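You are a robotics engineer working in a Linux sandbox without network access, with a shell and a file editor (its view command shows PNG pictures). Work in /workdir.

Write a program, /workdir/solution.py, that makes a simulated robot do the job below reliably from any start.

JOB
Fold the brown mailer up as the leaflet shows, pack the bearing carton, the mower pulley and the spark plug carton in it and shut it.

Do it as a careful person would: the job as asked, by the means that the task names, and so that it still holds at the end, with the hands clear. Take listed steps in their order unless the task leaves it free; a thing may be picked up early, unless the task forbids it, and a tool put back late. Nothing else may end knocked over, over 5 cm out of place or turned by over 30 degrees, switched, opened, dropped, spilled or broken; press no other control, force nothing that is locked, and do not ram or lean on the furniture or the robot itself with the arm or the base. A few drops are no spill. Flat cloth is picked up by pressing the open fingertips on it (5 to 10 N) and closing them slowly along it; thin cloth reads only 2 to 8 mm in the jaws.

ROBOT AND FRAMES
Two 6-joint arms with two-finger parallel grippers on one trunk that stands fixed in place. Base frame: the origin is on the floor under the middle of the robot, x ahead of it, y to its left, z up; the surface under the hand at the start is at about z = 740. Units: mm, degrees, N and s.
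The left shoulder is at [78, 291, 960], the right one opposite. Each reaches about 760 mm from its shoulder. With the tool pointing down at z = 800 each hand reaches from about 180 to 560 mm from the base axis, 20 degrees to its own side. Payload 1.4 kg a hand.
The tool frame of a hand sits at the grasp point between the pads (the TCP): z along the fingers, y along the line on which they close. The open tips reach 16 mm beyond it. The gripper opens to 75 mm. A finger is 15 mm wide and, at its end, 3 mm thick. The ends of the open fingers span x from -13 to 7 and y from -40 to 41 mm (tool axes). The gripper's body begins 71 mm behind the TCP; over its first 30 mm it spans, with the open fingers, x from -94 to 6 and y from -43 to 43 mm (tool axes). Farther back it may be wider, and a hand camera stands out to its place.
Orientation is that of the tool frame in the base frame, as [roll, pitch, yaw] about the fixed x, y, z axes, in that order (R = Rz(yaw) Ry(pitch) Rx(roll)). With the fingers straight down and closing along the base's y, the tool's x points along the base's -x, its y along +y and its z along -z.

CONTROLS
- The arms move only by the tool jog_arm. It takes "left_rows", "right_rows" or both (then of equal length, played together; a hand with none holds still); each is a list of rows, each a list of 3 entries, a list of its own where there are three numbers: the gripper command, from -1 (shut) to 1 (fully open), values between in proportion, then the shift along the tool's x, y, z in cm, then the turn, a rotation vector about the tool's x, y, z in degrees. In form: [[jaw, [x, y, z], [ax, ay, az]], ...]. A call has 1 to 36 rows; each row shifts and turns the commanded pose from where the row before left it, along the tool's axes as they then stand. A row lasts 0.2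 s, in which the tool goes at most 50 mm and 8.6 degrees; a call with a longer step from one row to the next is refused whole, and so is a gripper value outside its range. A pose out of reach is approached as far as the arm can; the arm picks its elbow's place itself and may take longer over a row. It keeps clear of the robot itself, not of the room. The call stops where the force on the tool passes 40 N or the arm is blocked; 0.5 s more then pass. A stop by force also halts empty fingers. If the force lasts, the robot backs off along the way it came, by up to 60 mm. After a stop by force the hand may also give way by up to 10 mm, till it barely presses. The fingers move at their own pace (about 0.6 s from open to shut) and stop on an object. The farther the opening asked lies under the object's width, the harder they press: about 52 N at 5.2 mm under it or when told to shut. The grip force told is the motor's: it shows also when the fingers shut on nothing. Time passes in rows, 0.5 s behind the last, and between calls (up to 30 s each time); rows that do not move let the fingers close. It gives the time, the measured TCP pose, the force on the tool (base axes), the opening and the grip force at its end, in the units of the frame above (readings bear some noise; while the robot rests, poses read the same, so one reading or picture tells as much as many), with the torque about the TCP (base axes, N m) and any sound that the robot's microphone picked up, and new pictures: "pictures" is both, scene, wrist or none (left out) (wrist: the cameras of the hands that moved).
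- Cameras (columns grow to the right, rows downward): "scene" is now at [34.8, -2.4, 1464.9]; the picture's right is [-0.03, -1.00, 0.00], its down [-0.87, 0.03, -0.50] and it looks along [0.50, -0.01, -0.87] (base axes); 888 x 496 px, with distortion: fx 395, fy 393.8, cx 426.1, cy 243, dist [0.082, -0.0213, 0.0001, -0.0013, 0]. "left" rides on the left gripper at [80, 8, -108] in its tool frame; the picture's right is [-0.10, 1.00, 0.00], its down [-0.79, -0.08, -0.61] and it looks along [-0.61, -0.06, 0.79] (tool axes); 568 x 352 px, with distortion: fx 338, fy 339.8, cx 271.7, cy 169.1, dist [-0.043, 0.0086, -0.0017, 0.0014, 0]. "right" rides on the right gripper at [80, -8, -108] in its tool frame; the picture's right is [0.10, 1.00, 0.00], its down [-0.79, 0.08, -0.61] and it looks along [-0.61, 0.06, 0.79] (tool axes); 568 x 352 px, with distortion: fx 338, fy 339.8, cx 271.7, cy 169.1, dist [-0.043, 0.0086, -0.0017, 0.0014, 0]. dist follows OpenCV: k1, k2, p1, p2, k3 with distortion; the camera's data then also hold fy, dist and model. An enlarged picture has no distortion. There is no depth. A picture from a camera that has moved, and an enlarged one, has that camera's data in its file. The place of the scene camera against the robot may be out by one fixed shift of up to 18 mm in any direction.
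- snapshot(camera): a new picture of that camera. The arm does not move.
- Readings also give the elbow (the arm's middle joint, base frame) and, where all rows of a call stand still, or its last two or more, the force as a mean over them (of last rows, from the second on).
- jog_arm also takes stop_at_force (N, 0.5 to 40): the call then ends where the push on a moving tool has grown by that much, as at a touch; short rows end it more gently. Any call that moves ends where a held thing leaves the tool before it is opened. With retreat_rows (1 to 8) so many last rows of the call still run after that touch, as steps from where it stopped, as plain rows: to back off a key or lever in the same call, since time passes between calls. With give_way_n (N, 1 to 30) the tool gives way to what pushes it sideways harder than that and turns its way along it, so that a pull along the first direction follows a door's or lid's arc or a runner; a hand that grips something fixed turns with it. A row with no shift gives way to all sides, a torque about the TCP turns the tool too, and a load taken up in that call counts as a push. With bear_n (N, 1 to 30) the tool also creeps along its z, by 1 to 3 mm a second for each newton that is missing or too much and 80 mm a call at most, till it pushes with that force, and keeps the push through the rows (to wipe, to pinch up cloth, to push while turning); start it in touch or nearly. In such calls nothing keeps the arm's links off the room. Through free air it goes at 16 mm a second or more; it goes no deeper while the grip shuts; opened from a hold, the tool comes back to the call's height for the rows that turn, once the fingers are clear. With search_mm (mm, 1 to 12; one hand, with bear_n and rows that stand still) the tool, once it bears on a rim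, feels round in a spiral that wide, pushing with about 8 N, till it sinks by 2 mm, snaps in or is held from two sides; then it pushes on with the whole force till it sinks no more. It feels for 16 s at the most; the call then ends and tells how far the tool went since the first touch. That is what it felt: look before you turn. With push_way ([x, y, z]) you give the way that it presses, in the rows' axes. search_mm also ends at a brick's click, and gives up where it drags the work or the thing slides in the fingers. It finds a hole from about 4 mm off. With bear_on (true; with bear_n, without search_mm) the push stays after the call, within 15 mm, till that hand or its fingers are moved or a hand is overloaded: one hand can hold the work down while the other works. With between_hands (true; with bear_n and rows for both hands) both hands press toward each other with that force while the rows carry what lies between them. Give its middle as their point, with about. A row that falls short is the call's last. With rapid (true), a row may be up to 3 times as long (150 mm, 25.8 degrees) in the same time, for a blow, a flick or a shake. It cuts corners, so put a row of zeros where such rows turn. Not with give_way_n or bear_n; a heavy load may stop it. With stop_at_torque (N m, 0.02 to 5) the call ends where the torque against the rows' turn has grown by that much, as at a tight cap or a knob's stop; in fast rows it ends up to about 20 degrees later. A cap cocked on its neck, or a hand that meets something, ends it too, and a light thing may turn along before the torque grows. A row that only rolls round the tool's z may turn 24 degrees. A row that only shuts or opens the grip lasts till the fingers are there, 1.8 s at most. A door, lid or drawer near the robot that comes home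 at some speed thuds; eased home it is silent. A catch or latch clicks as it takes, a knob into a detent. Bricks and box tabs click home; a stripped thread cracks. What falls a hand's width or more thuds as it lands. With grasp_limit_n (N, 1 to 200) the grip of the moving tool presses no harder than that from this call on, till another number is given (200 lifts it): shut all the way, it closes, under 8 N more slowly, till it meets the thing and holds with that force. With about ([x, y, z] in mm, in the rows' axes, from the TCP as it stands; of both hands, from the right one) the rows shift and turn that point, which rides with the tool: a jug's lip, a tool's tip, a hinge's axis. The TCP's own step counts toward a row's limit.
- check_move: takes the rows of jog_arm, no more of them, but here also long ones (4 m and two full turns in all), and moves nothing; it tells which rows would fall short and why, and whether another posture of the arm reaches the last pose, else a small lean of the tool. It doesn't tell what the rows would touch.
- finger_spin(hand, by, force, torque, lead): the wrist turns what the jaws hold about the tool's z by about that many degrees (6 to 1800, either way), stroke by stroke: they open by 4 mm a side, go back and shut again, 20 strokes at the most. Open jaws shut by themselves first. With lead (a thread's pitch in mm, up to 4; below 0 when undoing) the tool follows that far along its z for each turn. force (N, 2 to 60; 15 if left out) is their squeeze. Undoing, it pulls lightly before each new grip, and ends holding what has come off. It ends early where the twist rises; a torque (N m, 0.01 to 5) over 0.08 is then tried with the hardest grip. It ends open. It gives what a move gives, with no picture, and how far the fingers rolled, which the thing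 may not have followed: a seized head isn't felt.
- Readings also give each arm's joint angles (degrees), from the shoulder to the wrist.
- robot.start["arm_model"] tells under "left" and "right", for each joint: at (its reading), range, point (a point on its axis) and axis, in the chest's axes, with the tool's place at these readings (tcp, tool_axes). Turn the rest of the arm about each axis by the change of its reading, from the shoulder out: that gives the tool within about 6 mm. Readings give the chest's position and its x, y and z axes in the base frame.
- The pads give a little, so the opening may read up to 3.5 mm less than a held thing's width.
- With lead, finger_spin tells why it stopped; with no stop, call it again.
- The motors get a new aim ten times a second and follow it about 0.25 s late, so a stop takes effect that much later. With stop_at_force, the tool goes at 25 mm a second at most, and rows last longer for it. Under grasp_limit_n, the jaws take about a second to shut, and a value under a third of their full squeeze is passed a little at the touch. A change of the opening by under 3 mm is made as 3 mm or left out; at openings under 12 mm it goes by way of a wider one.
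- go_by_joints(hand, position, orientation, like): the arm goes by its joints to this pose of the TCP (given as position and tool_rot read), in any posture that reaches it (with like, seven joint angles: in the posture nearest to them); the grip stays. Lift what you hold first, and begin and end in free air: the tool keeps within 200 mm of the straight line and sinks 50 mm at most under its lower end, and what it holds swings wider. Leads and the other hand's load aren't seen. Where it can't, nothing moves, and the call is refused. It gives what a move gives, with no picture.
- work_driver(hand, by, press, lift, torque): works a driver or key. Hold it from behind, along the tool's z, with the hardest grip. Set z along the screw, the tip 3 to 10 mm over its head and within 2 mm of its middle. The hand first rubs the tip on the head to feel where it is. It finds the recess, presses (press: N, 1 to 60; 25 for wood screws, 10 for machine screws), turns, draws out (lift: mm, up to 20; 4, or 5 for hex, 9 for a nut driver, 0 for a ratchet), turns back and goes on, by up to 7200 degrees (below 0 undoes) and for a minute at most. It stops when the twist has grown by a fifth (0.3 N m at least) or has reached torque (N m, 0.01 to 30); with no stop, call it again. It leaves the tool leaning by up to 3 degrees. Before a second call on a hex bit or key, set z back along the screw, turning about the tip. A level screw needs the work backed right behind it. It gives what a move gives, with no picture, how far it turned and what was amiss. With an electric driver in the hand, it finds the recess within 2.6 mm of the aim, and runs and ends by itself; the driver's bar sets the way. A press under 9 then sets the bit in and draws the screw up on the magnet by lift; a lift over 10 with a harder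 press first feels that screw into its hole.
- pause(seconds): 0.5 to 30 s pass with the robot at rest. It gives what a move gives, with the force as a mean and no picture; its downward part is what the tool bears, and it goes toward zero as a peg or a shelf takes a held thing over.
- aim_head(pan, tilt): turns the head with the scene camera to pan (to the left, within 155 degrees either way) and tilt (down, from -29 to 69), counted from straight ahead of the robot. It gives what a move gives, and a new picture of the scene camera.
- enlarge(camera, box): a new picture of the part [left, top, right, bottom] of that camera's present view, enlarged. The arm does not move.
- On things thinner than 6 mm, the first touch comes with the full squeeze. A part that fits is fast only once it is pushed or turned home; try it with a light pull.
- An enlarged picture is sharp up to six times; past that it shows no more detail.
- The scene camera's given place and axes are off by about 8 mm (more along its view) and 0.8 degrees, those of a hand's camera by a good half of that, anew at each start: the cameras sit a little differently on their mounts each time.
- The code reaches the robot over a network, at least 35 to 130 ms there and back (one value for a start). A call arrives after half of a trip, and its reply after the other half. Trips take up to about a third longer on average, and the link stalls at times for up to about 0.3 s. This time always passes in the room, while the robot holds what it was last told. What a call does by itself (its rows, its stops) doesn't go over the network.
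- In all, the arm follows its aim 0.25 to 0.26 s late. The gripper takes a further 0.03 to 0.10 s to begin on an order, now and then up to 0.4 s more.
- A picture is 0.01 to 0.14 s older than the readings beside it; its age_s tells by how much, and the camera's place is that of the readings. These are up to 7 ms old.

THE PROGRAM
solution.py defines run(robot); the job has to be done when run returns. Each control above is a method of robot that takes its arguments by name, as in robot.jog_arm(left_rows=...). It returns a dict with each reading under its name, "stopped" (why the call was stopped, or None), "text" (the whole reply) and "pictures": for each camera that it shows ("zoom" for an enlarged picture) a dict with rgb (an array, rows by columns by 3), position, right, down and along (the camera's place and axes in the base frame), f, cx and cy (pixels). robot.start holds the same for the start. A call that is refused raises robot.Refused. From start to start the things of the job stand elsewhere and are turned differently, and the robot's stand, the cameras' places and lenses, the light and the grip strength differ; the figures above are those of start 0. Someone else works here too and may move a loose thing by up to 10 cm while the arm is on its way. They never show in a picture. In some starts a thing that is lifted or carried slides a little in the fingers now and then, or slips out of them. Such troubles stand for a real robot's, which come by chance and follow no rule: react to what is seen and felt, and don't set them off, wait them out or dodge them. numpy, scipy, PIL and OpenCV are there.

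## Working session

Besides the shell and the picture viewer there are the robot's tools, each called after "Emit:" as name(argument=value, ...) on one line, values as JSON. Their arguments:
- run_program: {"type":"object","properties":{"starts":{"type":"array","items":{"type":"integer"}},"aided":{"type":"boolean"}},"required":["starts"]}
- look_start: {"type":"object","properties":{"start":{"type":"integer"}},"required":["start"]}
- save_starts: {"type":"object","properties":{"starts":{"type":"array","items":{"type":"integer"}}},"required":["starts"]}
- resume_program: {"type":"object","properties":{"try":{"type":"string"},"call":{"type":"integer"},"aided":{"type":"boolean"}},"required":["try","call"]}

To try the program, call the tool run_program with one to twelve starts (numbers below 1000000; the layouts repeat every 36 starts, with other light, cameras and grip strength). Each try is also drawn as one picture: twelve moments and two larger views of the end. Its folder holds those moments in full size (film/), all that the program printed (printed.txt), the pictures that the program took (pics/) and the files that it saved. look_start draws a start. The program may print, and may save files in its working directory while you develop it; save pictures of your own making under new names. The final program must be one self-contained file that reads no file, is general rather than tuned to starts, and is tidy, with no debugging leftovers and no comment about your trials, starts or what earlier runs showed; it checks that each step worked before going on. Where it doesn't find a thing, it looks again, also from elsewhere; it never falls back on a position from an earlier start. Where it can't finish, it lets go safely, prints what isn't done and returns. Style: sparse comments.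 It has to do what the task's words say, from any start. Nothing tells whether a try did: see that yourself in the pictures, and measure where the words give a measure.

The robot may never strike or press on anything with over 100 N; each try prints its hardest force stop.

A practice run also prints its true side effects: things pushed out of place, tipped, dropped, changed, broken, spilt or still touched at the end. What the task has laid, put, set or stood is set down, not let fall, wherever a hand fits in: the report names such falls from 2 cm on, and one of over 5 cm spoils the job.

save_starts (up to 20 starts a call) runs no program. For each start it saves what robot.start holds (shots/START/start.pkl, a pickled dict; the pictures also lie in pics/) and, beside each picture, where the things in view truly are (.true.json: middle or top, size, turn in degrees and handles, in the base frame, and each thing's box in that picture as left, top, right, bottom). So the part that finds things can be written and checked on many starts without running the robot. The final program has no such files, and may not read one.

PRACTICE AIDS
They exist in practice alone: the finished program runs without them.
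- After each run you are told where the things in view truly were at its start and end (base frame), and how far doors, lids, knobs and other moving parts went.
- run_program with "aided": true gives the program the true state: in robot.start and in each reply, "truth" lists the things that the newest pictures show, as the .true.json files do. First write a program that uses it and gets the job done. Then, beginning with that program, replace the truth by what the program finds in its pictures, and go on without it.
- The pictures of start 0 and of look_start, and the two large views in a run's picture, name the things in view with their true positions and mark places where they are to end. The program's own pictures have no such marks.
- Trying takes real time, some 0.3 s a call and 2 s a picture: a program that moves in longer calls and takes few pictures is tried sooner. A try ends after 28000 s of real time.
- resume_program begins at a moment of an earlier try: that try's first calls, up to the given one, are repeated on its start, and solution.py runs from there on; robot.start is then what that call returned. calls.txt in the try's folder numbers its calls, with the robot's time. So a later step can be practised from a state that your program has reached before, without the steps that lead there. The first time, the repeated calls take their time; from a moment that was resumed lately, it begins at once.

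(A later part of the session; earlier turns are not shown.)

```bash
cd /workdir; sed -n 1,420p src/job.py
```

```text
# ---------------------------------------------------------------- poses, for the right hand in the mailer's frame

FRONT = np.array([0.0, -1, 0])
OUTWARD = np.array([1.0, 0, 0])
DOWN = np.array([0.0, 0, -1])
HOME = on_table(380, 0, -90)
SIGN = {'back': 1, 'front': -1}
SLANT = {'back': 28, 'front': 44}
WIDTH = {SPARK: 30, BEARING: 54, PULLEY: 54}
GRASP_TILT = {SPARK: 27, BEARING: 15, PULLEY: 15}
WORKTOP = np.array([[x, y, TABLE] for x in (180, 780) for y in (-570, 570)])


def leaning(lean, tilt):
    """The fingers' direction for a hand that leans outward and tilts towards the front."""
    return np.array([-sind(lean) * cosd(tilt), sind(tilt), -cosd(lean) * cosd(tilt)])


def finger(u, v, w, lean=0.0, tilt=25.0, offset=0.0, camera=FRONT):
    return tool([u, v, w], leaning(lean, tilt), camera, offset)


def astride(u, w):
    return finger(u, 7, w, 0, 29)


def edgewise(name, folds, u, v, slant, offset=0.0, w=1.5):
    """Jaws round a panel from its side, the hand turned by slant towards the lid."""
    along, camera = [-cosd(slant), -sind(slant), 0], np.array([sind(slant), -cosd(slant), 0])
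    return place(name, folds) @ tool([u, v, w], along, camera, offset)


def by_ear(wall, angle, bend, slant, offset=0.0):
    name, s = f'right {wall} ear', SIGN[wall]
    return edgewise(name, {wall: angle, name: bend}, 140, s * 104.5, s * slant, offset)


def pointing(hand, track):
    """Poses that lead a fingertip along points of the base frame, and how easy they are for the arm."""
    options = []
    for roll in (-75, 75, -45, 45, 0):
        poses = []
        for p in track:
            out = np.array([p[0] - 60, p[1] - (300 if hand == 'left' else -300), 0])
            lean = np.interp(norm(out), [230, 420, 700], [0, 15, 55])
            poses.append(tool(p, out / norm(out) * sind(lean) + DOWN * cosd(lean), rz(roll) @ -out))
        options.append((poses, min(ease(hand, T) for T in poses)))
    return max(options, key=lambda option: option[1])


def beside(p, a, b):
    """Distance from p to the stretch from a to b."""
    return norm(p - a - (b - a) * np.clip((p - a) @ (b - a) / max(norm(b - a) ** 2, 1e-6), 0, 1))


# ---------------------------------------------------------------- the job

class Job(Arms):

    def __init__(self, robot):
        super().__init__(robot)
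        self.fix, self.mounts = np.eye(4), {}
        self.M, self.folds = HOME, {}

    def at(self, hand, T):
        return self.M @ sided(hand, T)

    def pushing(self, hand, T, force, offset=0.0):
        """The command for pose T with a force (u, v, w) at the fingertips or beside them."""
        s = 1 if hand == 'right' else -1
        return loaded(hand, self.at(hand, T), self.M[:3, :3] @ np.multiply(force, [s, 1, 1]), TIP + [0, s * offset, 0])

    def both(self, poses, hands=HANDS):
        return {h: [self.at(h, T) for T in poses] for h in hands}

    def park(self, hands=HANDS, u=300, v=-40, jaws=None):
        self.travel({h: HOME @ sided(h, finger(u, v, 190, 10, 10)) for h in hands}, jaws, settle=False)

    def holding(self, hands, low=1.0, high=5.0):
        return all(low < self.width(h) < high for h in hands)

    def pinch(self, hands, grasp, jaws, reach, *creases):
        """Slides the jaws over a panel and shuts them; grasp(k) gives the pose if it is k degrees off what was seen."""
        for k in (0, -14, 14, 0):
            T = grasp(k)
            self.approach(hands, [up(40) @ T @ back(reach + 20), T @ back(reach)], jaws, *creases)
            self.move(self.both([T], hands), mm=12)
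            self.grip(hands, rows=4)
            if self.holding(hands):
                return
            self.note('missed', 'lr')  #D
            self.leave(hands, jaws, reach)
            self.look(*creases)
        raise Failed('a panel could not be gripped')

    def leave(self, hands, jaws, reach):
        self.grip(hands, jaws)
        self.move({h: self.aim(h) @ back(reach) for h in hands}, mm=15)

    def let_go(self):
        """Stops pushing, sets down what is carried, opens the hands and takes them away."""
        self.move({h: self.pose(h) for h in HANDS}, mm=10, deg=3)
        for h in HANDS:
            if self.width(h) > self.jaws[h] + 20:
                self.move({h: up(TABLE + 5 - self.tip(h)[2]) @ self.aim(h)}, mm=8, stop_at_force=15)
            self.grip([h], min(75, self.width(h) + 18), grasp_limit_n=200)
        self.move({h: [self.aim(h) @ back(60), up(80) @ self.aim(h) @ back(60)] for h in HANDS}, mm=15)
        self.park()

    # ------------------------------------------------------------ looking

    def view(self, points, border=12):
        """An enlarged scene picture that holds the points."""
        pixels = self.wide.project(points, self.wide.pose @ self.fix)
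        low = np.maximum(pixels.min(0) - border, 0)
        high = np.minimum(pixels.max(0) + border, self.wide.card.shape[::-1])
        view = View(self.call('enlarge', camera='scene', box=[*map(int, low), *map(int, high)])['pictures']['zoom'])
        view.pose = view.pose @ self.fix
        return view

    def fit(self, view, M, folds, free):
        def unpack(x):
            return M @ pose([*x[:2], 0], rz(x[2])), {**folds, **{n: folds.get(n, 0) + a for n, a in zip(free, x[3:])}}

        def draw(x):
            T, angles = unpack(x)
            return [view.project(apply(T, rims(angles)))]
        x, share = align([(view.card, view.behind)], draw, CUTS, [40, 40, 15, *free.values()])
        return *unpack(x), share

    def seek(self, view, turns, reach):
        return search(view, view.from_above(view.card - view.behind), rims(self.folds), CUTS, self.M, turns, reach)

    def look(self, *creases, held=False):
        """Finds the mailer again and measures the creases named. Returns how far it has moved."""
        loose = [n for n in ('back', 'lid', 'tuck', 'left wing', 'right wing') if 'back' in self.folds]
        free = {**dict.fromkeys(loose, 4), **dict.fromkeys(creases, 12)}
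        dots, M, folds, share = rims(self.folds), self.M, self.folds, 0.3
        for turns in [None] if held else [None, range(-30, 31, 5), range(-75, 76, 5)]:
            start = self.seek(self.view(WORKTOP), turns, 200)[0] if turns else self.M
            view = self.sight = self.view(apply(start, dots), 20)
            fits = [self.fit(view, start, self.folds, free)]
            if fits[0][2] < 0.65:
                fits.append(self.fit(view, fits[0][0], unfold(view, *fits[0][:2], free), free))
            M, folds, share = max([(M, folds, share), *fits], key=lambda fit: fit[2])
            self.seen(M, folds, share, creases)  #D
            if share > 0.55:
                break
        if share <= 0.3 and not held:
            raise Failed('the mailer was lost from sight')
        moved = np.abs(apply(M - self.M, dots)).max()
        self.M, self.folds = M, folds
        return moved

    def measure(self, name, low, high):
        """The angle of a panel that stands in front of other card in the last picture, or None if it doesn't show."""
        angle, clear = fluted(self.sight, self.M, self.folds, name, np.arange(low, high, 0.5))
        print('  flute', name, angle, '%.2f' % clear)  #D
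        if clear > 0.1:
            self.folds[name] = angle
            return angle

    def approach(self, hands, stops, jaws, *creases, settle=True, held=False):
        """Goes through poses in the mailer's frame, and again if the mailer is not where it was."""
        for _ in range(3):
            self.travel(self.both(stops, hands), jaws, settle)
            if self.look(*creases, held=held) < 8:
                return
            stops = [up(25) @ stops[-1], stops[-1]]

    def find_blank(self):
        for u, tilt in ((440, 60), (500, 66), (500, 54)):
            self.park(u=u, v=-80, jaws=75)
            self.M = HOME
            self.wide = View(self.call('aim_head', pan=0, tilt=tilt)['pictures']['scene'])
            M, score = self.seek(self.wide, range(0, 360, 5), 320)
            view = self.view(apply(M, rims({})))
            self.M, _, share = self.fit(view, M, {}, {})
            if score > 0.6 and share > 0.3:
                return view
        raise Failed('the flat mailer was not found')

    def calibrate(self):
        """The hands look at the flat blank from several postures, which shows where they truly are."""
        for _ in range(3):
            self.fix, self.zero, self.mounts = np.eye(4), {h: np.zeros(6) for h in HANDS}, {}
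            scene, shots = self.find_blank(), {h: [] for h in HANDS}
            centre = apply(self.M, [0, 50, 0])
            N = on_table(np.clip(centre[0] - 50, 360, 420), np.clip(centre[1], -70, 70), -90)
            for T in (finger(150, -40, 130, 10, 0), finger(150, 60, 65, 12, 0), finger(185, -70, 60, 42, 0),
                      finger(170, 0, 90, 58, 15), finger(120, 0, 100, 0, 27),
                      finger(130, 0, 110, 15, 5, camera=OUTWARD), finger(200, 0, 80, 30, 25, camera=OUTWARD)):
                self.travel({h: N @ sided(h, T) for h in HANDS}, settle=False)
                for h in HANDS:
                    shots[h].append((self.hand_view(h), self.angles(h), self.reading(h)))
            self.park(u=440, v=-80)
            again, _, share = self.fit(self.view(apply(self.M, rims({}))), self.M, {}, {})
            if share > 0.3 and gap(again, self.M)[0] < 2.5 and gap(again, self.M)[1] < 1:
                self.M, self.fix, hands, share = calibrate(scene, shots, self.M)
                self.zero, self.mounts = ({h: hands[h][k] for h in HANDS} for k in (0, 1))
                print('cal %.2f' % share, *self.zero.values(), self.fix[:3, 3])  #D
                if share > 0.5:
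                    return
        raise Failed('the cameras could not be matched with the hands')

    def hand_view(self, hand):
        view = View(self.call('snapshot', camera=hand)['pictures'][hand])
        if hand in self.mounts:
            view.pose = self.pose(hand) @ self.mounts[hand]
        return view

    def survey(self):
        """Finds the table's front edge, the leaflet's foot and the places that have bare table round them."""
        view = self.view(WORKTOP)
        x, y = GRID[..., 0], GRID[..., 1]
        table = view.from_above(view.table) > 0.5
        self.edge = x[(table & (np.abs(y) < 450)).sum(1) > 80].min()
        white = cv2.morphologyEx(np.uint8(view.from_above(view.pale) > 0.5), cv2.MORPH_OPEN, np.ones((3, 20)))
        self.foot = x[(white > 0) & (x > 560) & (np.abs(y) < 260)].min(initial=800)
        top = cv2.morphologyEx(np.uint8(table), cv2.MORPH_CLOSE, np.ones((25, 25)))
        self.room = cv2.distanceTransform(top, cv2.DIST_L2, 3) * CELL

    def outlooks(self):
        """Pictures of the table: from the head with the arms in several places, then from the hands."""
        yield self.view(WORKTOP)
        for u in (440, 520):
            self.park(u=u, v=-80)
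            yield self.view(WORKTOP)
        for v in (-120, 160):
            self.travel({h: HOME @ sided(h, finger(470, v, 200, 0, 0, camera=OUTWARD)) for h in HANDS}, settle=False)
            yield from map(self.hand_view, HANDS)
        self.park(u=440, v=-80)

    def find(self, name):
        for view in self.outlooks():
            T, score = spot(view, name)
            print('  spot', name[0], I(T[:2, 3]), '%.2f' % score)  #D
            if score > 0.42:
                return trace(view, name, T)[0]
        raise Failed(f'the {name} was not found')

    def eye(self, hand, name, T):
        """A thing's pose as the hand above it sees it, or None if it is no longer at T."""
        view = self.hand_view(hand)
        U, score = spot(view, name, T, 40)
        U, share = trace(view, name, U)
        print('  eye', name[0], I(U[:2, 3] - T[:2, 3]), '%.2f %.2f' % (score, share))  #D
        return U if score > 0.42 and gap(T, U)[0] < 30 else None

    # ------------------------------------------------------------ making room

    def slide(self, tracks, force):
        """Presses closed fingertips on what lies under the first points and draws it along the rest."""
        poses = {h: pointing(h, track)[0] for h, track in tracks.items()}
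        self.travel({h: [up(70) @ P[0], up(16) @ P[0]] for h, P in poses.items()}, 0)
        pulls = {h: force * (DOWN + capped(track[-1] - track[-2], 0.33)) for h, track in tracks.items()}
        self.play({h: [(T, 0) for T in [up(8) @ P[0], P[0]] + [loaded(h, P[0], DOWN * force * k) for k in (0.3, 0.6, 1, 1, 1)]
                       + [loaded(h, T, force * (DOWN + capped(way, 0.33))) for T, way in zip(P[1:], np.diff(tracks[h], axis=0))]]
                   for h, P in poses.items()})
        lags = {h: pose(capped((track[-1] - self.tip(h)) * [1, 1, 0], 20)) for h, track in tracks.items()}
        self.move({h: lags[h] @ loaded(h, P[-1], pulls[h]) for h, P in poses.items()}, mm=8)
        self.move({h: [self.pose(h), up(70) @ self.pose(h)] for h in poses}, mm=15, deg=4)

    def aside(self, name, things):
        """Draws a thing to a free place at the side, out of the hands' way."""
        T, others = things[name], [U[:3, 3] for n, U in things.items() if n != name]
        hand, side = HANDS[int(T[1, 3] < 0)], np.sign(T[1, 3])
        above = pointing(hand, [T[:3, 3] + [0, 0, 17]])[0][0] @ back(80)
        self.travel({hand: [up(60) @ above, above]}, 0, settle=False)
        T = self.eye(hand, name, T)
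        if T is None:
            return
        start = T[:3, 3] + [0, 0, 17]
        spots = [np.array([x, y * side, start[2]]) for x in range(290, 560, 20) for y in range(400, 520, 10)]

        def cost(p):
            room = self.room[tuple(np.int32((p[:2] - GRID[0, 0]) / CELL))]
            crowd = sum(max(0, 125 - norm(q - p)) + max(0, 80 - beside(q, start, p)) for q in others)
            return norm(p - start) + 8 * max(0, 465 - abs(p[1])) + 30 * max(0, 62 - room) + 15 * crowd
        goal = min(spots, key=cost)
        start -= capped(goal - start, 4)
        self.slide({hand: start + np.linspace(0, 1, int(norm(goal - start) / 12) + 3)[:, None] ** 1.4 * (goal - start)}, 6)

    def clear_table(self):
        self.survey()
        for _ in range(16):
            things = {name: self.find(name) for name in SHAPES}
            print('  things', *[I(T[:2, 3]) for T in things.values()])  #D
            near = [n for n, T in things.items() if abs(T[1, 3]) < 425 or not 260 < T[0, 3] < 590]
            if not near:
                return
            self.aside(max(near, key=lambda n: abs(things[n][1, 3])), things)
            self.park(u=440, v=-80)
        raise Failed('no room could be made round the mailer')

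    def drag(self, goal):
        """Two fingertips draw the mailer towards the goal, clear of the leaflet."""
        dots, lying = rims(self.folds), not self.folds
        limit = max(self.foot - 12, apply(self.M, dots)[:, 0].max())
        points = [(215, 0), (215, 40), (215, -40), (142, 40), (142, -40)]
        points += [(140, 98), (140, -98), (70, -100), (122, 208), (62, 295)] if lying else []
        points = np.array([[s * u, v, 3] for u, v in points for s in (1, -1)])
        middle, turn = np.array([0, 60, 0]), wrap(yaw_of(goal) - yaw_of(self.M))
        for most in (50, 35, 20, 8):
            step = np.clip(turn, -most, most)
            shift = apply(goal - self.M, middle)
            poses = []
            for t in np.linspace(0, 1, int(max(norm(shift) / 12, abs(step) / 3)) + 2):
                T = pose(t * shift) @ self.M @ about(middle, rz(t * step))
                poses.append(pose([min(0, limit - apply(T, dots)[:, 0].max()), 0, 0]) @ T)
            tracks = np.array([apply(T, points) for T in poses]).swapaxes(0, 1)
            tracks = [t for t in tracks if t[:, 0].min() > self.edge + 15]
            reached = [[t for t in tracks if pointing(h, t[[0, len(t) // 2, -1]])[1] > 5] for h in HANDS]
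            pairs = [((a - b)[:, 1].min() - 0.3 * np.abs(a + b)[:, 1].max(), a, b) for a in reached[0] for b in reached[1]]
            width, left, right = max(pairs, key=lambda pair: pair[0], default=(0, 0, 0))
            if width > 200 - 2 * (50 - most):
                return self.slide({'left': left, 'right': right}, 8)
        raise Failed('the mailer cannot be reached')

    def bring(self, x, *creases):
        """Brings the mailer in front of the robot, its lid to the far side."""
        goal = on_table(x, 0, -90)
        for _ in range(10):
            self.look(*creases)
            if abs(self.M[0, 3] - x) < 12 and abs(self.M[1, 3]) < 20 and gap(self.M, goal)[1] < 3.5:
                return
            self.drag(goal)
        raise Failed('the mailer could not be turned')

    # ------------------------------------------------------------ front and back walls

    def hold_side(self, hand):
        """One fingertip pins the flat side panel to the table."""
        self.travel(self.both([finger(215, 0, 90, 30, 15), finger(215, 0, 18, 30, 15)], [hand]), 0, settle=False)
        self.move({hand: self.pushing(hand, finger(215, 0, 3, 30, 15), 10 * DOWN)}, mm=9, deg=3)

    def free_side(self, hand):
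        self.move(self.both([finger(215, 0, 3, 30, 15), finger(215, 0, 70, 30, 15)], [hand]), mm=18, deg=4)

    def lift_ear(self, hand, wall):
        """One fingertip is planted on the wall; the other squeezes the ear's edge and rolls it up till it keeps a set."""
        s, name = SIGN[wall], f'{hand} {wall} ear'

        def span(a, w=3.0, jaws=75):
            return finger(98.5, s * 97, w, -1.5 - a, np.interp(a, [15, 45], [8, 28]), jaws / 2)

        def rolled(a, force=21):
            return self.pushing(hand, span(a, jaws=69), force * DOWN, 34.5)
        for a in (-6.5, -8, -5, -7, -9.5, -6):
            self.approach([hand], [up(85) @ span(0), span(a, 25)], 75)
            self.move({hand: [self.at(hand, span(a, 4)), rolled(a, 10), rolled(a)]}, mm=7)
            self.grip([hand], grasp_limit_n=7)
            self.note('squeeze', hand[0])  #D
            if self.holding([hand], 48, 74):
                a = 36
                self.move({hand: [rolled(x) for x in (*range(-4, 47, 3), 41, a)]})
                self.note('rolled', hand[0])  #D
            self.folds[name] = 20 * self.holding([hand], 45, 70)
            if self.folds[name]:
                self.grip([hand], 75)
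            self.move(self.both([span(a), span(a, 35), span(0, 95)], [hand]), mm=14)
            self.travel(self.both([finger(230, s * 60, 130, 15, 8)], [hand]), 75, settle=False, grasp_limit_n=200)
            self.look(name)
            if self.folds[name] > 10:
                return
        raise Failed(f'the {name} could not be lifted')

    def take_ears(self, wall):
        """Both hands get under the ears of a flat wall, pinch them, raise it halfway and turn to a better grip."""
        s, ears, first = SIGN[wall], [f'{h} {wall} ear' for h in HANDS], 8 if wall == 'back' else 25

        def scoop(u, w):
            return finger(u, s * 104, w, 40, 0, -37.5)
        for hand, name in zip(HANDS, ears):
            if self.folds.get(name, 0) <= 10:
                self.lift_ear(hand, wall)
        self.approach(HANDS, [scoop(195, 70), scoop(190, 25)], 75, *ears)
        self.move(self.both([scoop(185, 4), scoop(152, 4), by_ear(wall, 0, 40, first, -37.5)]), mm=8)
        self.play({h: [(self.at(h, by_ear(wall, 0, 40, first, -k / 2)), k) for k in (64, 52, 41, 30, 20, 11, 0, 0, 0, 0)]
                   for h in HANDS})
        self.note('pinch', 'lr')  #D
        if not self.holding(HANDS):
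            return
        self.move(self.both([by_ear(wall, a, 40, first) for a in np.linspace(5, 42, 9)]))
        for h in HANDS:
            self.grip([h], 11)
            self.move(self.both([by_ear(wall, 42, 40, f) for f in np.linspace(first, SLANT[wall], 6)], [h]))
            self.grip([h], rows=4)
        self.folds[wall] = 42
        self.note('regrip', 'lr')  #D

    def turn_wall(self, wall):
        """The hands fold a wall over by its ears, as far as their wrists go."""
        def raised(hand, a):
            bend = np.interp(a, [45, 70, 90, 110, 138], [40, 22, 2, -5, -12])
            T = up(np.interp(a, [45, 70, 105, 135], [0, 12, 12, 0])) @ by_ear(wall, a, bend, SLANT[wall])
            return self.pushing(hand, T, np.interp(a, [115, 139], [0, 3]) * DOWN)
        self.move({h: [raised(h, a) for a in np.linspace(self.folds[wall], 85, 10)] for h in HANDS})
        self.M = on_table(365 if wall == 'back' else 430, 0, -90)
        self.move({h: raised(h, 85) for h in HANDS}, mm=15)
        self.move({h: [raised(h, a) for a in np.linspace(90, 139, 11)] for h in HANDS})
        self.folds.update({wall: 137, **{f'{h} {wall} ear': -10 for h in HANDS}})
        self.note('over', 'lr')  #D

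    def press_wall(self, wall):
        """A right fingertip takes over and presses the wall farther, so that it will stay upright. Returns whether it did."""
        s = SIGN[wall]

        def on_wall(a, r=54.0, clear=0.0):
            tilt = np.interp(a, [112, 140], [-18, -8]) if s > 0 else 18
            return finger(*apply(place(wall, {wall: a}), [50, s * (66.5 + r), -clear]), 18, tilt, camera=OUTWARD)

        def pressing(a, force, r=54.0):
            return self.pushing('right', on_wall(a, r), force * np.array([0, -s * 0.38, -1]))

        def felt():
            _, v, w = apply(inv(self.M), self.tip('right')) - [0, s * 66.5, 1.5]
            return np.degrees(np.arctan2(w, s * v)) - 1, np.hypot(v, w)
```

```bash
cd /workdir; sed -n 420,860p src/job.py
```

```text
            return np.degrees(np.arctan2(w, s * v)) - 1, np.hypot(v, w)
        self.grip(['right'], 20)
        self.move({'right': self.aim('right') @ back(50)}, mm=15)
        self.travel(self.both([finger(210, s * 60, 130, 25, 5, camera=OUTWARD), up(60) @ on_wall(135, clear=15),
                               on_wall(135, clear=15)], ['right']), 0)
        self.look(held=True)
        self.note('one hand', 'lr')  #D
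        self.move({'right': [self.at('right', on_wall(136)), pressing(138, 13)]}, mm=7)
        self.note('on wall', 'lr')  #D
        self.grip(['left'], 20)
        self.move({'left': self.aim('left') @ back(50)}, mm=15)
        self.note('let go', 'r')  #D
        self.look(held=True)
        self.hold_side('left')
        self.look(held=True)
        for force in (13, 15.5, 18, 20.5, 23, 25):
            self.move({'right': pressing(148, force, np.clip(felt()[1], 45, 58))}, mm=5)
            angle, r = felt()
            self.note('force %.0f felt %.0f r%.0f' % (force, angle, r), 'r')  #D
            if angle > 146.5:
                break
        self.wait(5)
        self.note('flat', 'r')  #D
        self.move({'right': [pressing(a, np.interp(a, [112, 145], [0, 10])) for a in np.linspace(145, 110, 12)]}, mm=7)
        self.move(self.both([on_wall(100, clear=8), up(70) @ on_wall(100, clear=15)], ['right']), mm=15)
        self.folds.update({wall: 90, **{f'{h} {wall} ear': -4 for h in HANDS}})
        self.travel(self.both([finger(220, s * 60, 130, 25, 5, camera=OUTWARD)], ['right']), settle=False)
        self.free_side('left')
        self.note('up')  #D
        return angle > 143 and r > 28

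    def fold_wall(self, wall):
        """Takes a wall from where it is to where it stands upright by itself."""
        ears = [f'{h} {wall} ear' for h in HANDS]
        for _ in range(4):
            self.park(jaws=75)
            if self.folds.get(wall, 0) < 30:
                self.take_ears(wall)
            else:
                self.pinch(HANDS, lambda k: by_ear(wall, self.folds[wall], k, SLANT[wall]), 50, 45)
            if self.holding(HANDS):
                self.turn_wall(wall)
            if not self.holding(HANDS):
                self.let_go()
            elif self.press_wall(wall) and self.wall_angle(wall) > (70 if wall == 'back' else 82):
                return
            self.look(wall, *ears)
            self.wall_angle(wall)
        raise Failed(f'the {wall} wall does not stay up')

    def turn_ear(self, hand, wall):
        """Pinches an ear and folds it far enough for it to stay square to its wall."""
        s, slant, u, most = (1, 32, 155, 147) if wall == 'back' else (-1, -106, 149, 152)

        def ear(a):
            return edgewise(f'right {wall} ear', {wall: 91, f'right {wall} ear': a}, u, s * 104, slant)
        start, jaws = (-3, 42) if s > 0 else (6, 60)
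        self.hold_side(other(hand))
        self.pinch([hand], lambda k: ear(start + k), jaws, 45, 'back')
        self.note('ear', hand[0])  #D
        self.move(self.both([ear(a) for a in np.linspace(start, most, 24)], [hand]))
        self.note('turned', hand[0])  #D
        self.wait(15)
        self.move(self.both([ear(a) for a in np.linspace(most, 88, 11)], [hand]))
        self.grip([hand], 24)
        self.move(self.both([ear(88) @ back(55), up(40) @ ear(88) @ back(55)], [hand]), mm=15)
        self.folds.update({wall: 90, f'{hand} {wall} ear': 86})
        self.free_side(other(hand))
        self.note('in')  #D

    def fold_back(self):
        self.bring(min(360, self.foot - 335))
        self.note('square')  #D
        self.fold_wall('back')

    def fold_front(self):
        self.fold_wall('front')

    def turn_back_ears(self):
        self.bring(455, 'back')
        self.note('far')  #D
        for hand in HANDS:
            self.turn_ear(hand, 'back')

    def turn_front_ears(self):
        for hand in HANDS:
            self.turn_ear(hand, 'front')
        self.park()

    # ------------------------------------------------------------ side walls

    def wall_angle(self, wall):
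        self.look(*{'back'} & set(self.folds), held=True)
        if wall == 'front':
            self.measure('front', 30, 105)
        return self.folds.get(wall, 0)

    def tilt_wall(self, hand, wall, goal):
        """Pinches an ear from above and tilts its wall till the picture shows the angle wanted."""
        s = SIGN[wall]

        def ear(a):
            return about([0, s * 66.5, 1.5], rx(s * (a - 90))) @ finger(106, s * 22, 42, 0, 30 + 6 * s)
        angle = self.wall_angle(wall)
        self.pinch([hand], lambda k: ear(angle + k / 2), 40, 45)
        for _ in range(5):
            miss = goal - self.wall_angle(wall)
            self.note('tilt', hand[0])  #D
            if abs(miss) < 1.2:
                break
            angle = np.clip(angle + miss, goal - 12, goal + 12)
            self.move(self.both([ear(angle)], [hand]), mm=6, deg=3)

    def hold_box(self, hand):
        """Pinches what stands at one side, two ears or a finished wall, and presses it down. Returns the hand's pose."""
        self.approach([hand], [astride(110, 125), astride(110, 82)], 50)
        self.move(self.both([astride(110, 23)], [hand]), mm=12)
        self.play({hand: [(self.at(hand, astride(u, 23)), k) for u, k in np.linspace((110, 50), (105, 12), 5)]})
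        self.grip([hand], rows=4)
        self.note('astride', hand[0])  #D
        return astride(105, self.tip(hand)[2] - TABLE)

    def carry_box(self, hand, held, goal):
        self.move({hand: [up(4) @ self.at(hand, held), up(4) @ goal @ sided(hand, held)]}, mm=12, deg=4)
        self.M = goal
        self.move({hand: self.at(hand, held)})

    def free_box(self, hand, held):
        self.move({hand: self.at(hand, held)}, mm=10, deg=3)
        self.grip([hand], 32)
        self.move(self.both([astride(105, 115)], [hand]), mm=20)

    def roll_side(self, hand, held):
        """Raises a side, rolls its inner wall over the ears and squeezes it to the outer one."""
        holder = other(hand)

        def upper(u, w, k, force):
            return self.pushing(hand, finger(u, -5, w, 58, 27, k / 2), force, k / 2), k

        def raising(a, r, k):
            return upper(108.2 + r * cosd(a) + 3 * sind(a), 1.5 + r * sind(a) - 3 * cosd(a), k, [-2.3 * sind(a), 0, 2.3 * cosd(a)])

        def bending(a, r, force):
            return upper(108.2 - r * sind(a) + 2 * cosd(a), 68.6 + r * cosd(a) + 2 * sind(a), 68,
                         [-force * cosd(a), 0, -force * sind(a)])

        def clasping(w, lean, k, down, inward):
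            return self.pushing(hand, finger(111, -3, w, lean, 27, -k / 2), [-inward, 0, -down], -k / 2), k
        self.approach([hand], [finger(285, -5, 70, 45), finger(275, -5, 13, 52)], 0, settle=False, held=True)
        self.move({holder: self.at(holder, about([108, 0, 0], ry(9)) @ held)}, mm=6, deg=2)
        self.move(self.both([finger(228, -5, 12, 58)], [hand]), mm=12)
        self.note('under', 'lr')  #D
        T = self.at(holder, held)
        self.move({holder: [T, loaded(holder, T, 13 * DOWN, apply(inv(T), self.at(holder, pose([45, 0, 0]))[:3, 3]))]}, mm=6, deg=2)
        self.note('press', 'lr')  #D
        self.play({hand: [raising(a, 122, 0) for a in np.linspace(6, 45, 11)]
                   + [raising(*x) for x in np.linspace((48, 122, 6), (90, 118, 68), 12)]})
        self.folds.update({hand + ' outer': 87, hand + ' top': 7, hand + ' inner': 6})
        self.look(held=True)
        self.note('90', hand[0])  #D
        self.play({hand: [bending(*x) for x in [(0, 50, 3.5), (0, 50, 5), *np.linspace((4, 50, 6), (43, 48, 6), 9)]]})
        self.folds.update({hand + ' outer': 90, hand + ' top': 40, hand + ' inner': 13})
        self.note('top', hand[0])  #D
        keys = np.array([(46, 58, 68, 4, 6), (48, 28, 56, 6, 6), (46, 0, 44, 6, 6), (27, 0, 42, 5, 4), (28, 0, 13, 2, 0)])
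        for a, b in zip(keys, keys[1:]):
            self.look(held=True)
            self.folds.update({hand + ' top': 90, hand + ' inner': 40})
            self.play({hand: [clasping(*x) for x in np.linspace(a, b, 10)]})
            self.note('roll', hand[0])  #D

    def iron_side(self, hand):
        """With a light squeeze on the double wall the pads slide down it and draw its tabs into the floor."""
        self.grip([hand], grasp_limit_n=10)
        self.note('shut', hand[0])  #D
        self.move({hand: self.pushing(hand, finger(105, -3, 8, 0, 27), 17 * DOWN)}, mm=7)
        self.note('ironed', hand[0])  #D
        self.move({hand: self.pose(hand)}, mm=12)
        self.grip([hand], 30, grasp_limit_n=200)
        self.move(self.both([finger(104, -3, 20, 0, 27), finger(104, -3, 95, 0, 27)], [hand]), mm=15)
        self.note('open', hand[0])  #D

    def latch_side(self, hand, force):
        """Presses the top of the double wall till its tabs click into the floor."""
        def top(w):
            return finger(103.5, -8, w, 0, 20)
        self.folds.update({hand + ' outer': 90, hand + ' top': 85, hand + ' inner': 95})
        self.look(held=True)
        self.approach([hand], [top(88)], 0, held=True)
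        self.move({hand: [self.at(hand, top(68)), self.pushing(hand, top(70), [0, 0.2 * force, -force])]}, mm=6)
        self.note('apex', hand[0])  #D
        self.move(self.both([top(70), top(115)], [hand]), mm=15)

    def close_side(self, hand, held):
        before = self.clicks
        self.roll_side(hand, held)
        for force in (14, 18, 22):
            self.iron_side(hand)
            self.latch_side(hand, force)
            if self.clicks >= before + 2:
                self.park([hand])
                return self.free_box(other(hand), held)
            self.travel(self.both([finger(100, -3, 95, 0, 27)], [hand]), 60)
            self.move(self.both([finger(100, -3, 36, 0, 27)], [hand]), mm=12)
            self.play({hand: [(self.at(hand, finger(u, -3, 36, 0, 27)), k) for u, k in np.linspace((100, 60), (105, 14), 8)]})
        raise Failed(f'the {hand} wall did not click home')

    def fold_right(self):
        """The walls are set nearly upright and held so by their left ears while the right side is rolled in."""
        self.bring(405, 'back')
        for kept, loose in (('back', 'front'), ('front', 'back')):
            self.tilt_wall('right', kept, 88)
            self.tilt_wall('left', loose, 86.5)
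            self.leave(['left'], 30, 60)
            if loose == 'back' or self.wall_angle(loose) > 83:
                break
            self.leave(['right'], 30, 60)
        held = self.hold_box('left')
        self.move({'right': self.pose('right')})
        self.leave(['right'], 30, 70)
        self.park(['right'])
        self.note('held', 'l')  #D
        self.close_side('right', held)

    def fold_left(self):
        self.look()
        held = self.hold_box('right')
        self.carry_box('right', held, on_table(390, 0, -90))
        self.close_side('left', held)
        self.latch_side('right', 16)
        self.park()

    # ------------------------------------------------------------ packing

    def gripping(self, name, hand):
        return self.holding([hand], WIDTH[name] - 7, WIDTH[name] + 4)

    def pick(self, name, hand, T):
        """Takes a thing from the table. Returns whether the hand has it."""
        def grasp(T, turn, z):
            way = rz(turn)[:, 0]
            return tool([*T[:2, 3], TABLE + z], way * sind(GRASP_TILT[name]) + DOWN * cosd(GRASP_TILT[name]), -way)

        def best(T, turns):
            return max(turns, key=lambda a: min(25, *(ease(hand, grasp(T, a, z)) for z in (5, 70))) - abs(wrap(a)) / 10)
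        turn = best(T, yaw_of(T) + np.arange(0, 360, ALIKE[name]))
        self.travel({hand: [grasp(T, turn, 130), grasp(T, turn, 15) @ back(70)]}, min(75, WIDTH[name] + 30))
        T = self.eye(hand, name, T)
        if T is None:
            return False
        turn += wrap((yaw_of(T) - turn) * 360 / ALIKE[name]) * ALIKE[name] / 360
        self.move({hand: grasp(T, turn, 35)}, mm=15)
        self.move({hand: grasp(T, turn, 5)}, mm=8)
        self.grip([hand], rows=6, grasp_limit_n=12)
        self.note('got', hand[0])  #D
        self.move({hand: grasp(T, turn, 30)}, mm=12)
        return self.gripping(name, hand)

    def put(self, name, hand):
        """Sets the spark plug carton in the middle and slides the others up to it. Returns whether it got there."""
        def over(u, w, v=4):
            return finger(u, v - 7, w, 0, 27) if name == SPARK else finger(u, v, w, 15, 9, camera=OUTWARD)
        first, last = (0, 0) if name == SPARK else (58, 46)
        self.travel(self.both([over(230, 35, -25)], [hand]), settle=False)
        if not self.gripping(name, hand):
            return False
        self.look()
        self.travel(self.both([over(185, 100, -25), over(first, 100, -25), over(first, 90)], [hand]))
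        self.note('over', hand[0])  #D
        if not self.gripping(name, hand):
            return False
        self.look(held=True)
        self.move(self.both([over(first, 25)], [hand]), mm=15)
        self.move(self.both([over(first, 8), over(last, 7)], [hand]), mm=6)
        self.note('down', hand[0])  #D
        self.grip([hand], WIDTH[name] + 8)
        self.move(self.both([over(last, 90), over(last, 110, -25)], [hand]), mm=20)
        return True

    def pack_one(self, name):
        for _ in range(6):
            T = self.find(name)
            hand, (u, v, _) = HANDS[int(T[1, 3] < 0)], apply(inv(self.M), T[:3, 3])
            if abs(u) < 90 and abs(v) < 60:
                return
            done = self.pick(name, hand, T) and self.put(name, hand)
            self.grip([hand], 75, 1, grasp_limit_n=200)
            self.travel({hand: up(max(0, TABLE + 110 - self.tip(hand)[2])) @ self.aim(hand)}, settle=False)
            self.park([hand])
            self.where()  #D
            if done:
                return
        raise Failed(f'the {name} could not be packed')

    def pack(self):
        for name in SHAPES:
            self.pack_one(name)

    # ------------------------------------------------------------ the lid

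    def fold_flap(self):
        """The left hand holds the lid while the right one creases the flap, lightly, so that it will grip the front wall."""
        self.look('lid')
        wall = self.folds['back']

        def lid(a):
            return edgewise('lid', {'back': wall, 'lid': a}, 84, 178, 14)

        def flap(a):
            return edgewise('tuck', {**self.folds, 'tuck': a}, 40, 283, 42)
        self.pinch(['left'], lambda k: lid(self.folds['lid'] + k / 2), 30, 80, 'lid')
        self.note('lid', 'l')  #D
        self.move({'left': self.pushing('left', lid(-8), 3 * DOWN)}, deg=3)
        self.folds['lid'] = -8
        self.look('lid', 'tuck')
        self.pinch(['right'], lambda k: flap(self.folds['tuck'] + k), 44, 62, 'tuck')
        self.note('flap', 'lr')  #D
        self.move(self.both([flap(a) for a in np.linspace(6, 104, 13)], ['right']))
        self.note('turned', 'lr')  #D
        self.wait(5)
        self.move(self.both([flap(a) for a in np.linspace(96, 54, 6)], ['right']))
        self.leave(['right'], 30, 70)
        self.park(['right'])
        self.move(self.both([lid(2)], ['left']), deg=3)
        self.leave(['left'], 30, 85)
        self.folds.update(lid=0, tuck=53)

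    def crease_wings(self):
        self.look('lid', 'tuck')

        def wing(a):
            return edgewise('right wing', {**self.folds, 'right wing': a}, 122, 195, 14)
        self.pinch(HANDS, lambda k: wing(k - 3), 40, 45, 'lid')
        self.note('wings', 'lr')  #D
        self.move(self.both([wing(a) for a in np.linspace(6, 98, 13)]))
        self.note('turned', 'lr')  #D
        self.wait(10)
        self.move(self.both([wing(a) for a in np.linspace(90, 54, 6)]))
        self.leave(HANDS, 26, 50)
        self.folds.update({h + ' wing': 53 for h in HANDS})

    def forking(self, hand, a, push=0.0, lid=None, down=0.0, clear=0.0):
        """Command and opening for one finger on a wing at angle a and the other behind the lid."""
        front = 3 + 35 * sind(a)
        jaws = np.interp(a, [120, 145], [58, front + 2])
        folds = self.folds if lid is None else {**self.folds, 'lid': lid}
        T = edgewise('lid', folds, 97 + 35 * cosd(a), 200, 14, w=front - jaws / 2) @ back(clear)
        return self.pushing(hand, T, [-push, 0, -down]), jaws

    def squeeze_wings(self):
        """Folds both wings flat against the lid, so that they stay square to it; the left hand keeps its hold."""
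        self.look('lid', 'left wing', 'right wing')
        start = min(self.folds[h + ' wing'] for h in HANDS)
        angles = [*np.linspace(start, 120, 12), *np.linspace(124, 175, 12)]
        self.travel({h: self.forking(h, start, clear=40)[0] for h in HANDS}, 58)
        self.note('beside', 'lr')  #D
        self.play({h: self.line(h, self.forking(h, start, 2)[0], None, 8)
                   + [self.forking(h, a, np.interp(a, [start, 95, 135, 170], [2, 7.5, 7.5, 0])) for a in angles]
                   for h in HANDS})
        self.grip(HANDS)
        self.note('squeezed', 'lr')  #D
        self.move({h: [self.forking(h, 175, 0, a, 2.5)[0] for a in np.linspace(self.folds['lid'], 36, 8)] for h in HANDS})
        self.folds.update({'lid': 36, 'left wing': 175, 'right wing': 102})
        self.wait(6)
        self.play({'right': [self.forking('right', a) for a in np.linspace(170, 90, 10)]})
        self.move({'right': [self.forking('right', 90, clear=45)[0], up(60) @ self.forking('right', 90, clear=60)[0]]}, mm=15)
        self.note('free', 'l')  #D

    def tuck_in(self):
        """The left hand lowers the lid while a finger of the right one bends the flap in behind the front wall."""
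        self.look('lid', 'tuck')
        folds, held, hinge = dict(self.folds), self.pose('left'), apply(self.M @ place('back', self.folds), [0, 133.2, 1.5])

        def step(lid, a, force, clear=0.0):
            flap = self.M @ place('tuck', {**folds, 'lid': lid, 'tuck': a})
            point, push = apply(flap, [10, 303, 0]), flap[:3, 2] * force
            T = tool(point, self.M[:3, :3] @ [-0.3, 0.42, -0.9], self.M[:3, 0], 37.5) @ back(clear)
            U = about(hinge, rotv(self.M[:3, 0] * (lid - folds['lid']))) @ held
            return {'right': (loaded('right', T, push, TIP + [0, 37.5, 0]), 75),
                    'left': (loaded('left', U, 3 * DOWN - push * [1, 1, 0.8], apply(inv(U), point)), 0)}

        def go(steps):
            self.play({h: [s[h] for s in steps] for h in HANDS})
        start = folds['tuck']
        self.move({'left': [step(a, start, 0)['left'][0] for a in np.linspace(folds['lid'], 52, 6)]})
        self.travel({'right': [up(50) @ step(54, start, 0, 45)['right'][0], step(54, start, 0, 25)['right'][0]]}, 75)
        self.note('ridge', 'lr')  #D
        go([step(54, start, 0, d) for d in (16, 8, 0)]
           + [step(54, a, np.interp(a, [start, 95], [1, 9])) for a in np.linspace(start, 110, 15)])
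        self.note('bent', 'lr')  #D
        go([step(a, 110, 9) for a in np.linspace(54, 69, 10)])
        self.note('lowered', 'lr')  #D
        go([step(69, 110, f) for f in (7, 5, 3, 1, 0)] + [step(69, 85, 0), step(69, 85, 0, 50)])
        self.folds.update(lid=69, tuck=100)
        self.note('in', 'lr')  #D

    def on_lid(self, hand, a, r, force, clear=0.0):
        """The command for a fingertip that presses on the lid at angle a, at r from its crease."""
        T = finger(*apply(place('lid', {**self.folds, 'lid': a}), [35, 133.2 + r, 0]), 20, 5) @ back(clear)
        return self.pushing(hand, T, force * DOWN)

    def hand_over(self):
        """The right hand pins lid and box near the crease while the left one slips out from under its wing."""
        self.travel(self.both([finger(260, 0, 170, 20, 5)], ['right']), 0, settle=False)
        self.look('lid', held=True)
        start = self.folds['lid']
        self.travel({'right': [self.on_lid('right', start, 50, 0, d) for d in (70, 20)]}, 0)
        self.move({'right': [self.on_lid('right', start, 50, f) for f in (0, 5, 10)]}, mm=7)
        self.note('on', 'lr')  #D
        held = self.pose('left')
        self.play({'left': [(held @ back(d), 16) for d in (0, 0, 0, *range(5, 90, 7))]})
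        self.note('out', 'lr')  #D
        self.move({'right': self.on_lid('right', 82, 50, 12)}, mm=5)
        self.folds.update({'lid': 88, 'left wing': 100})
        self.note('held', 'r')  #D

    def press_lid(self, force=15):
        self.look('lid', held=True)
        start = self.folds['lid']
        self.travel({'left': [up(90) @ self.aim('left')] + [self.on_lid('left', start, 108, 0, d) for d in (70, 20)]}, 0)
        self.move({'left': [self.on_lid('left', start, 108, 0), self.on_lid('left', 90, 108, force)]}, mm=6)
        self.note('pressed', 'lr')  #D
        self.move({h: [self.pose(h), up(70) @ self.pose(h)] for h in HANDS}, mm=10)
        self.park()
        self.folds.update({'lid': 90, 'tuck': 90, 'left wing': 90, 'right wing': 90})

    def shut_lid(self):
        self.squeeze_wings()
        self.tuck_in()
        self.hand_over()
        self.press_lid()
        self.look('lid')
        if self.folds['lid'] < 82:
            raise Failed('the lid sprang open')
```

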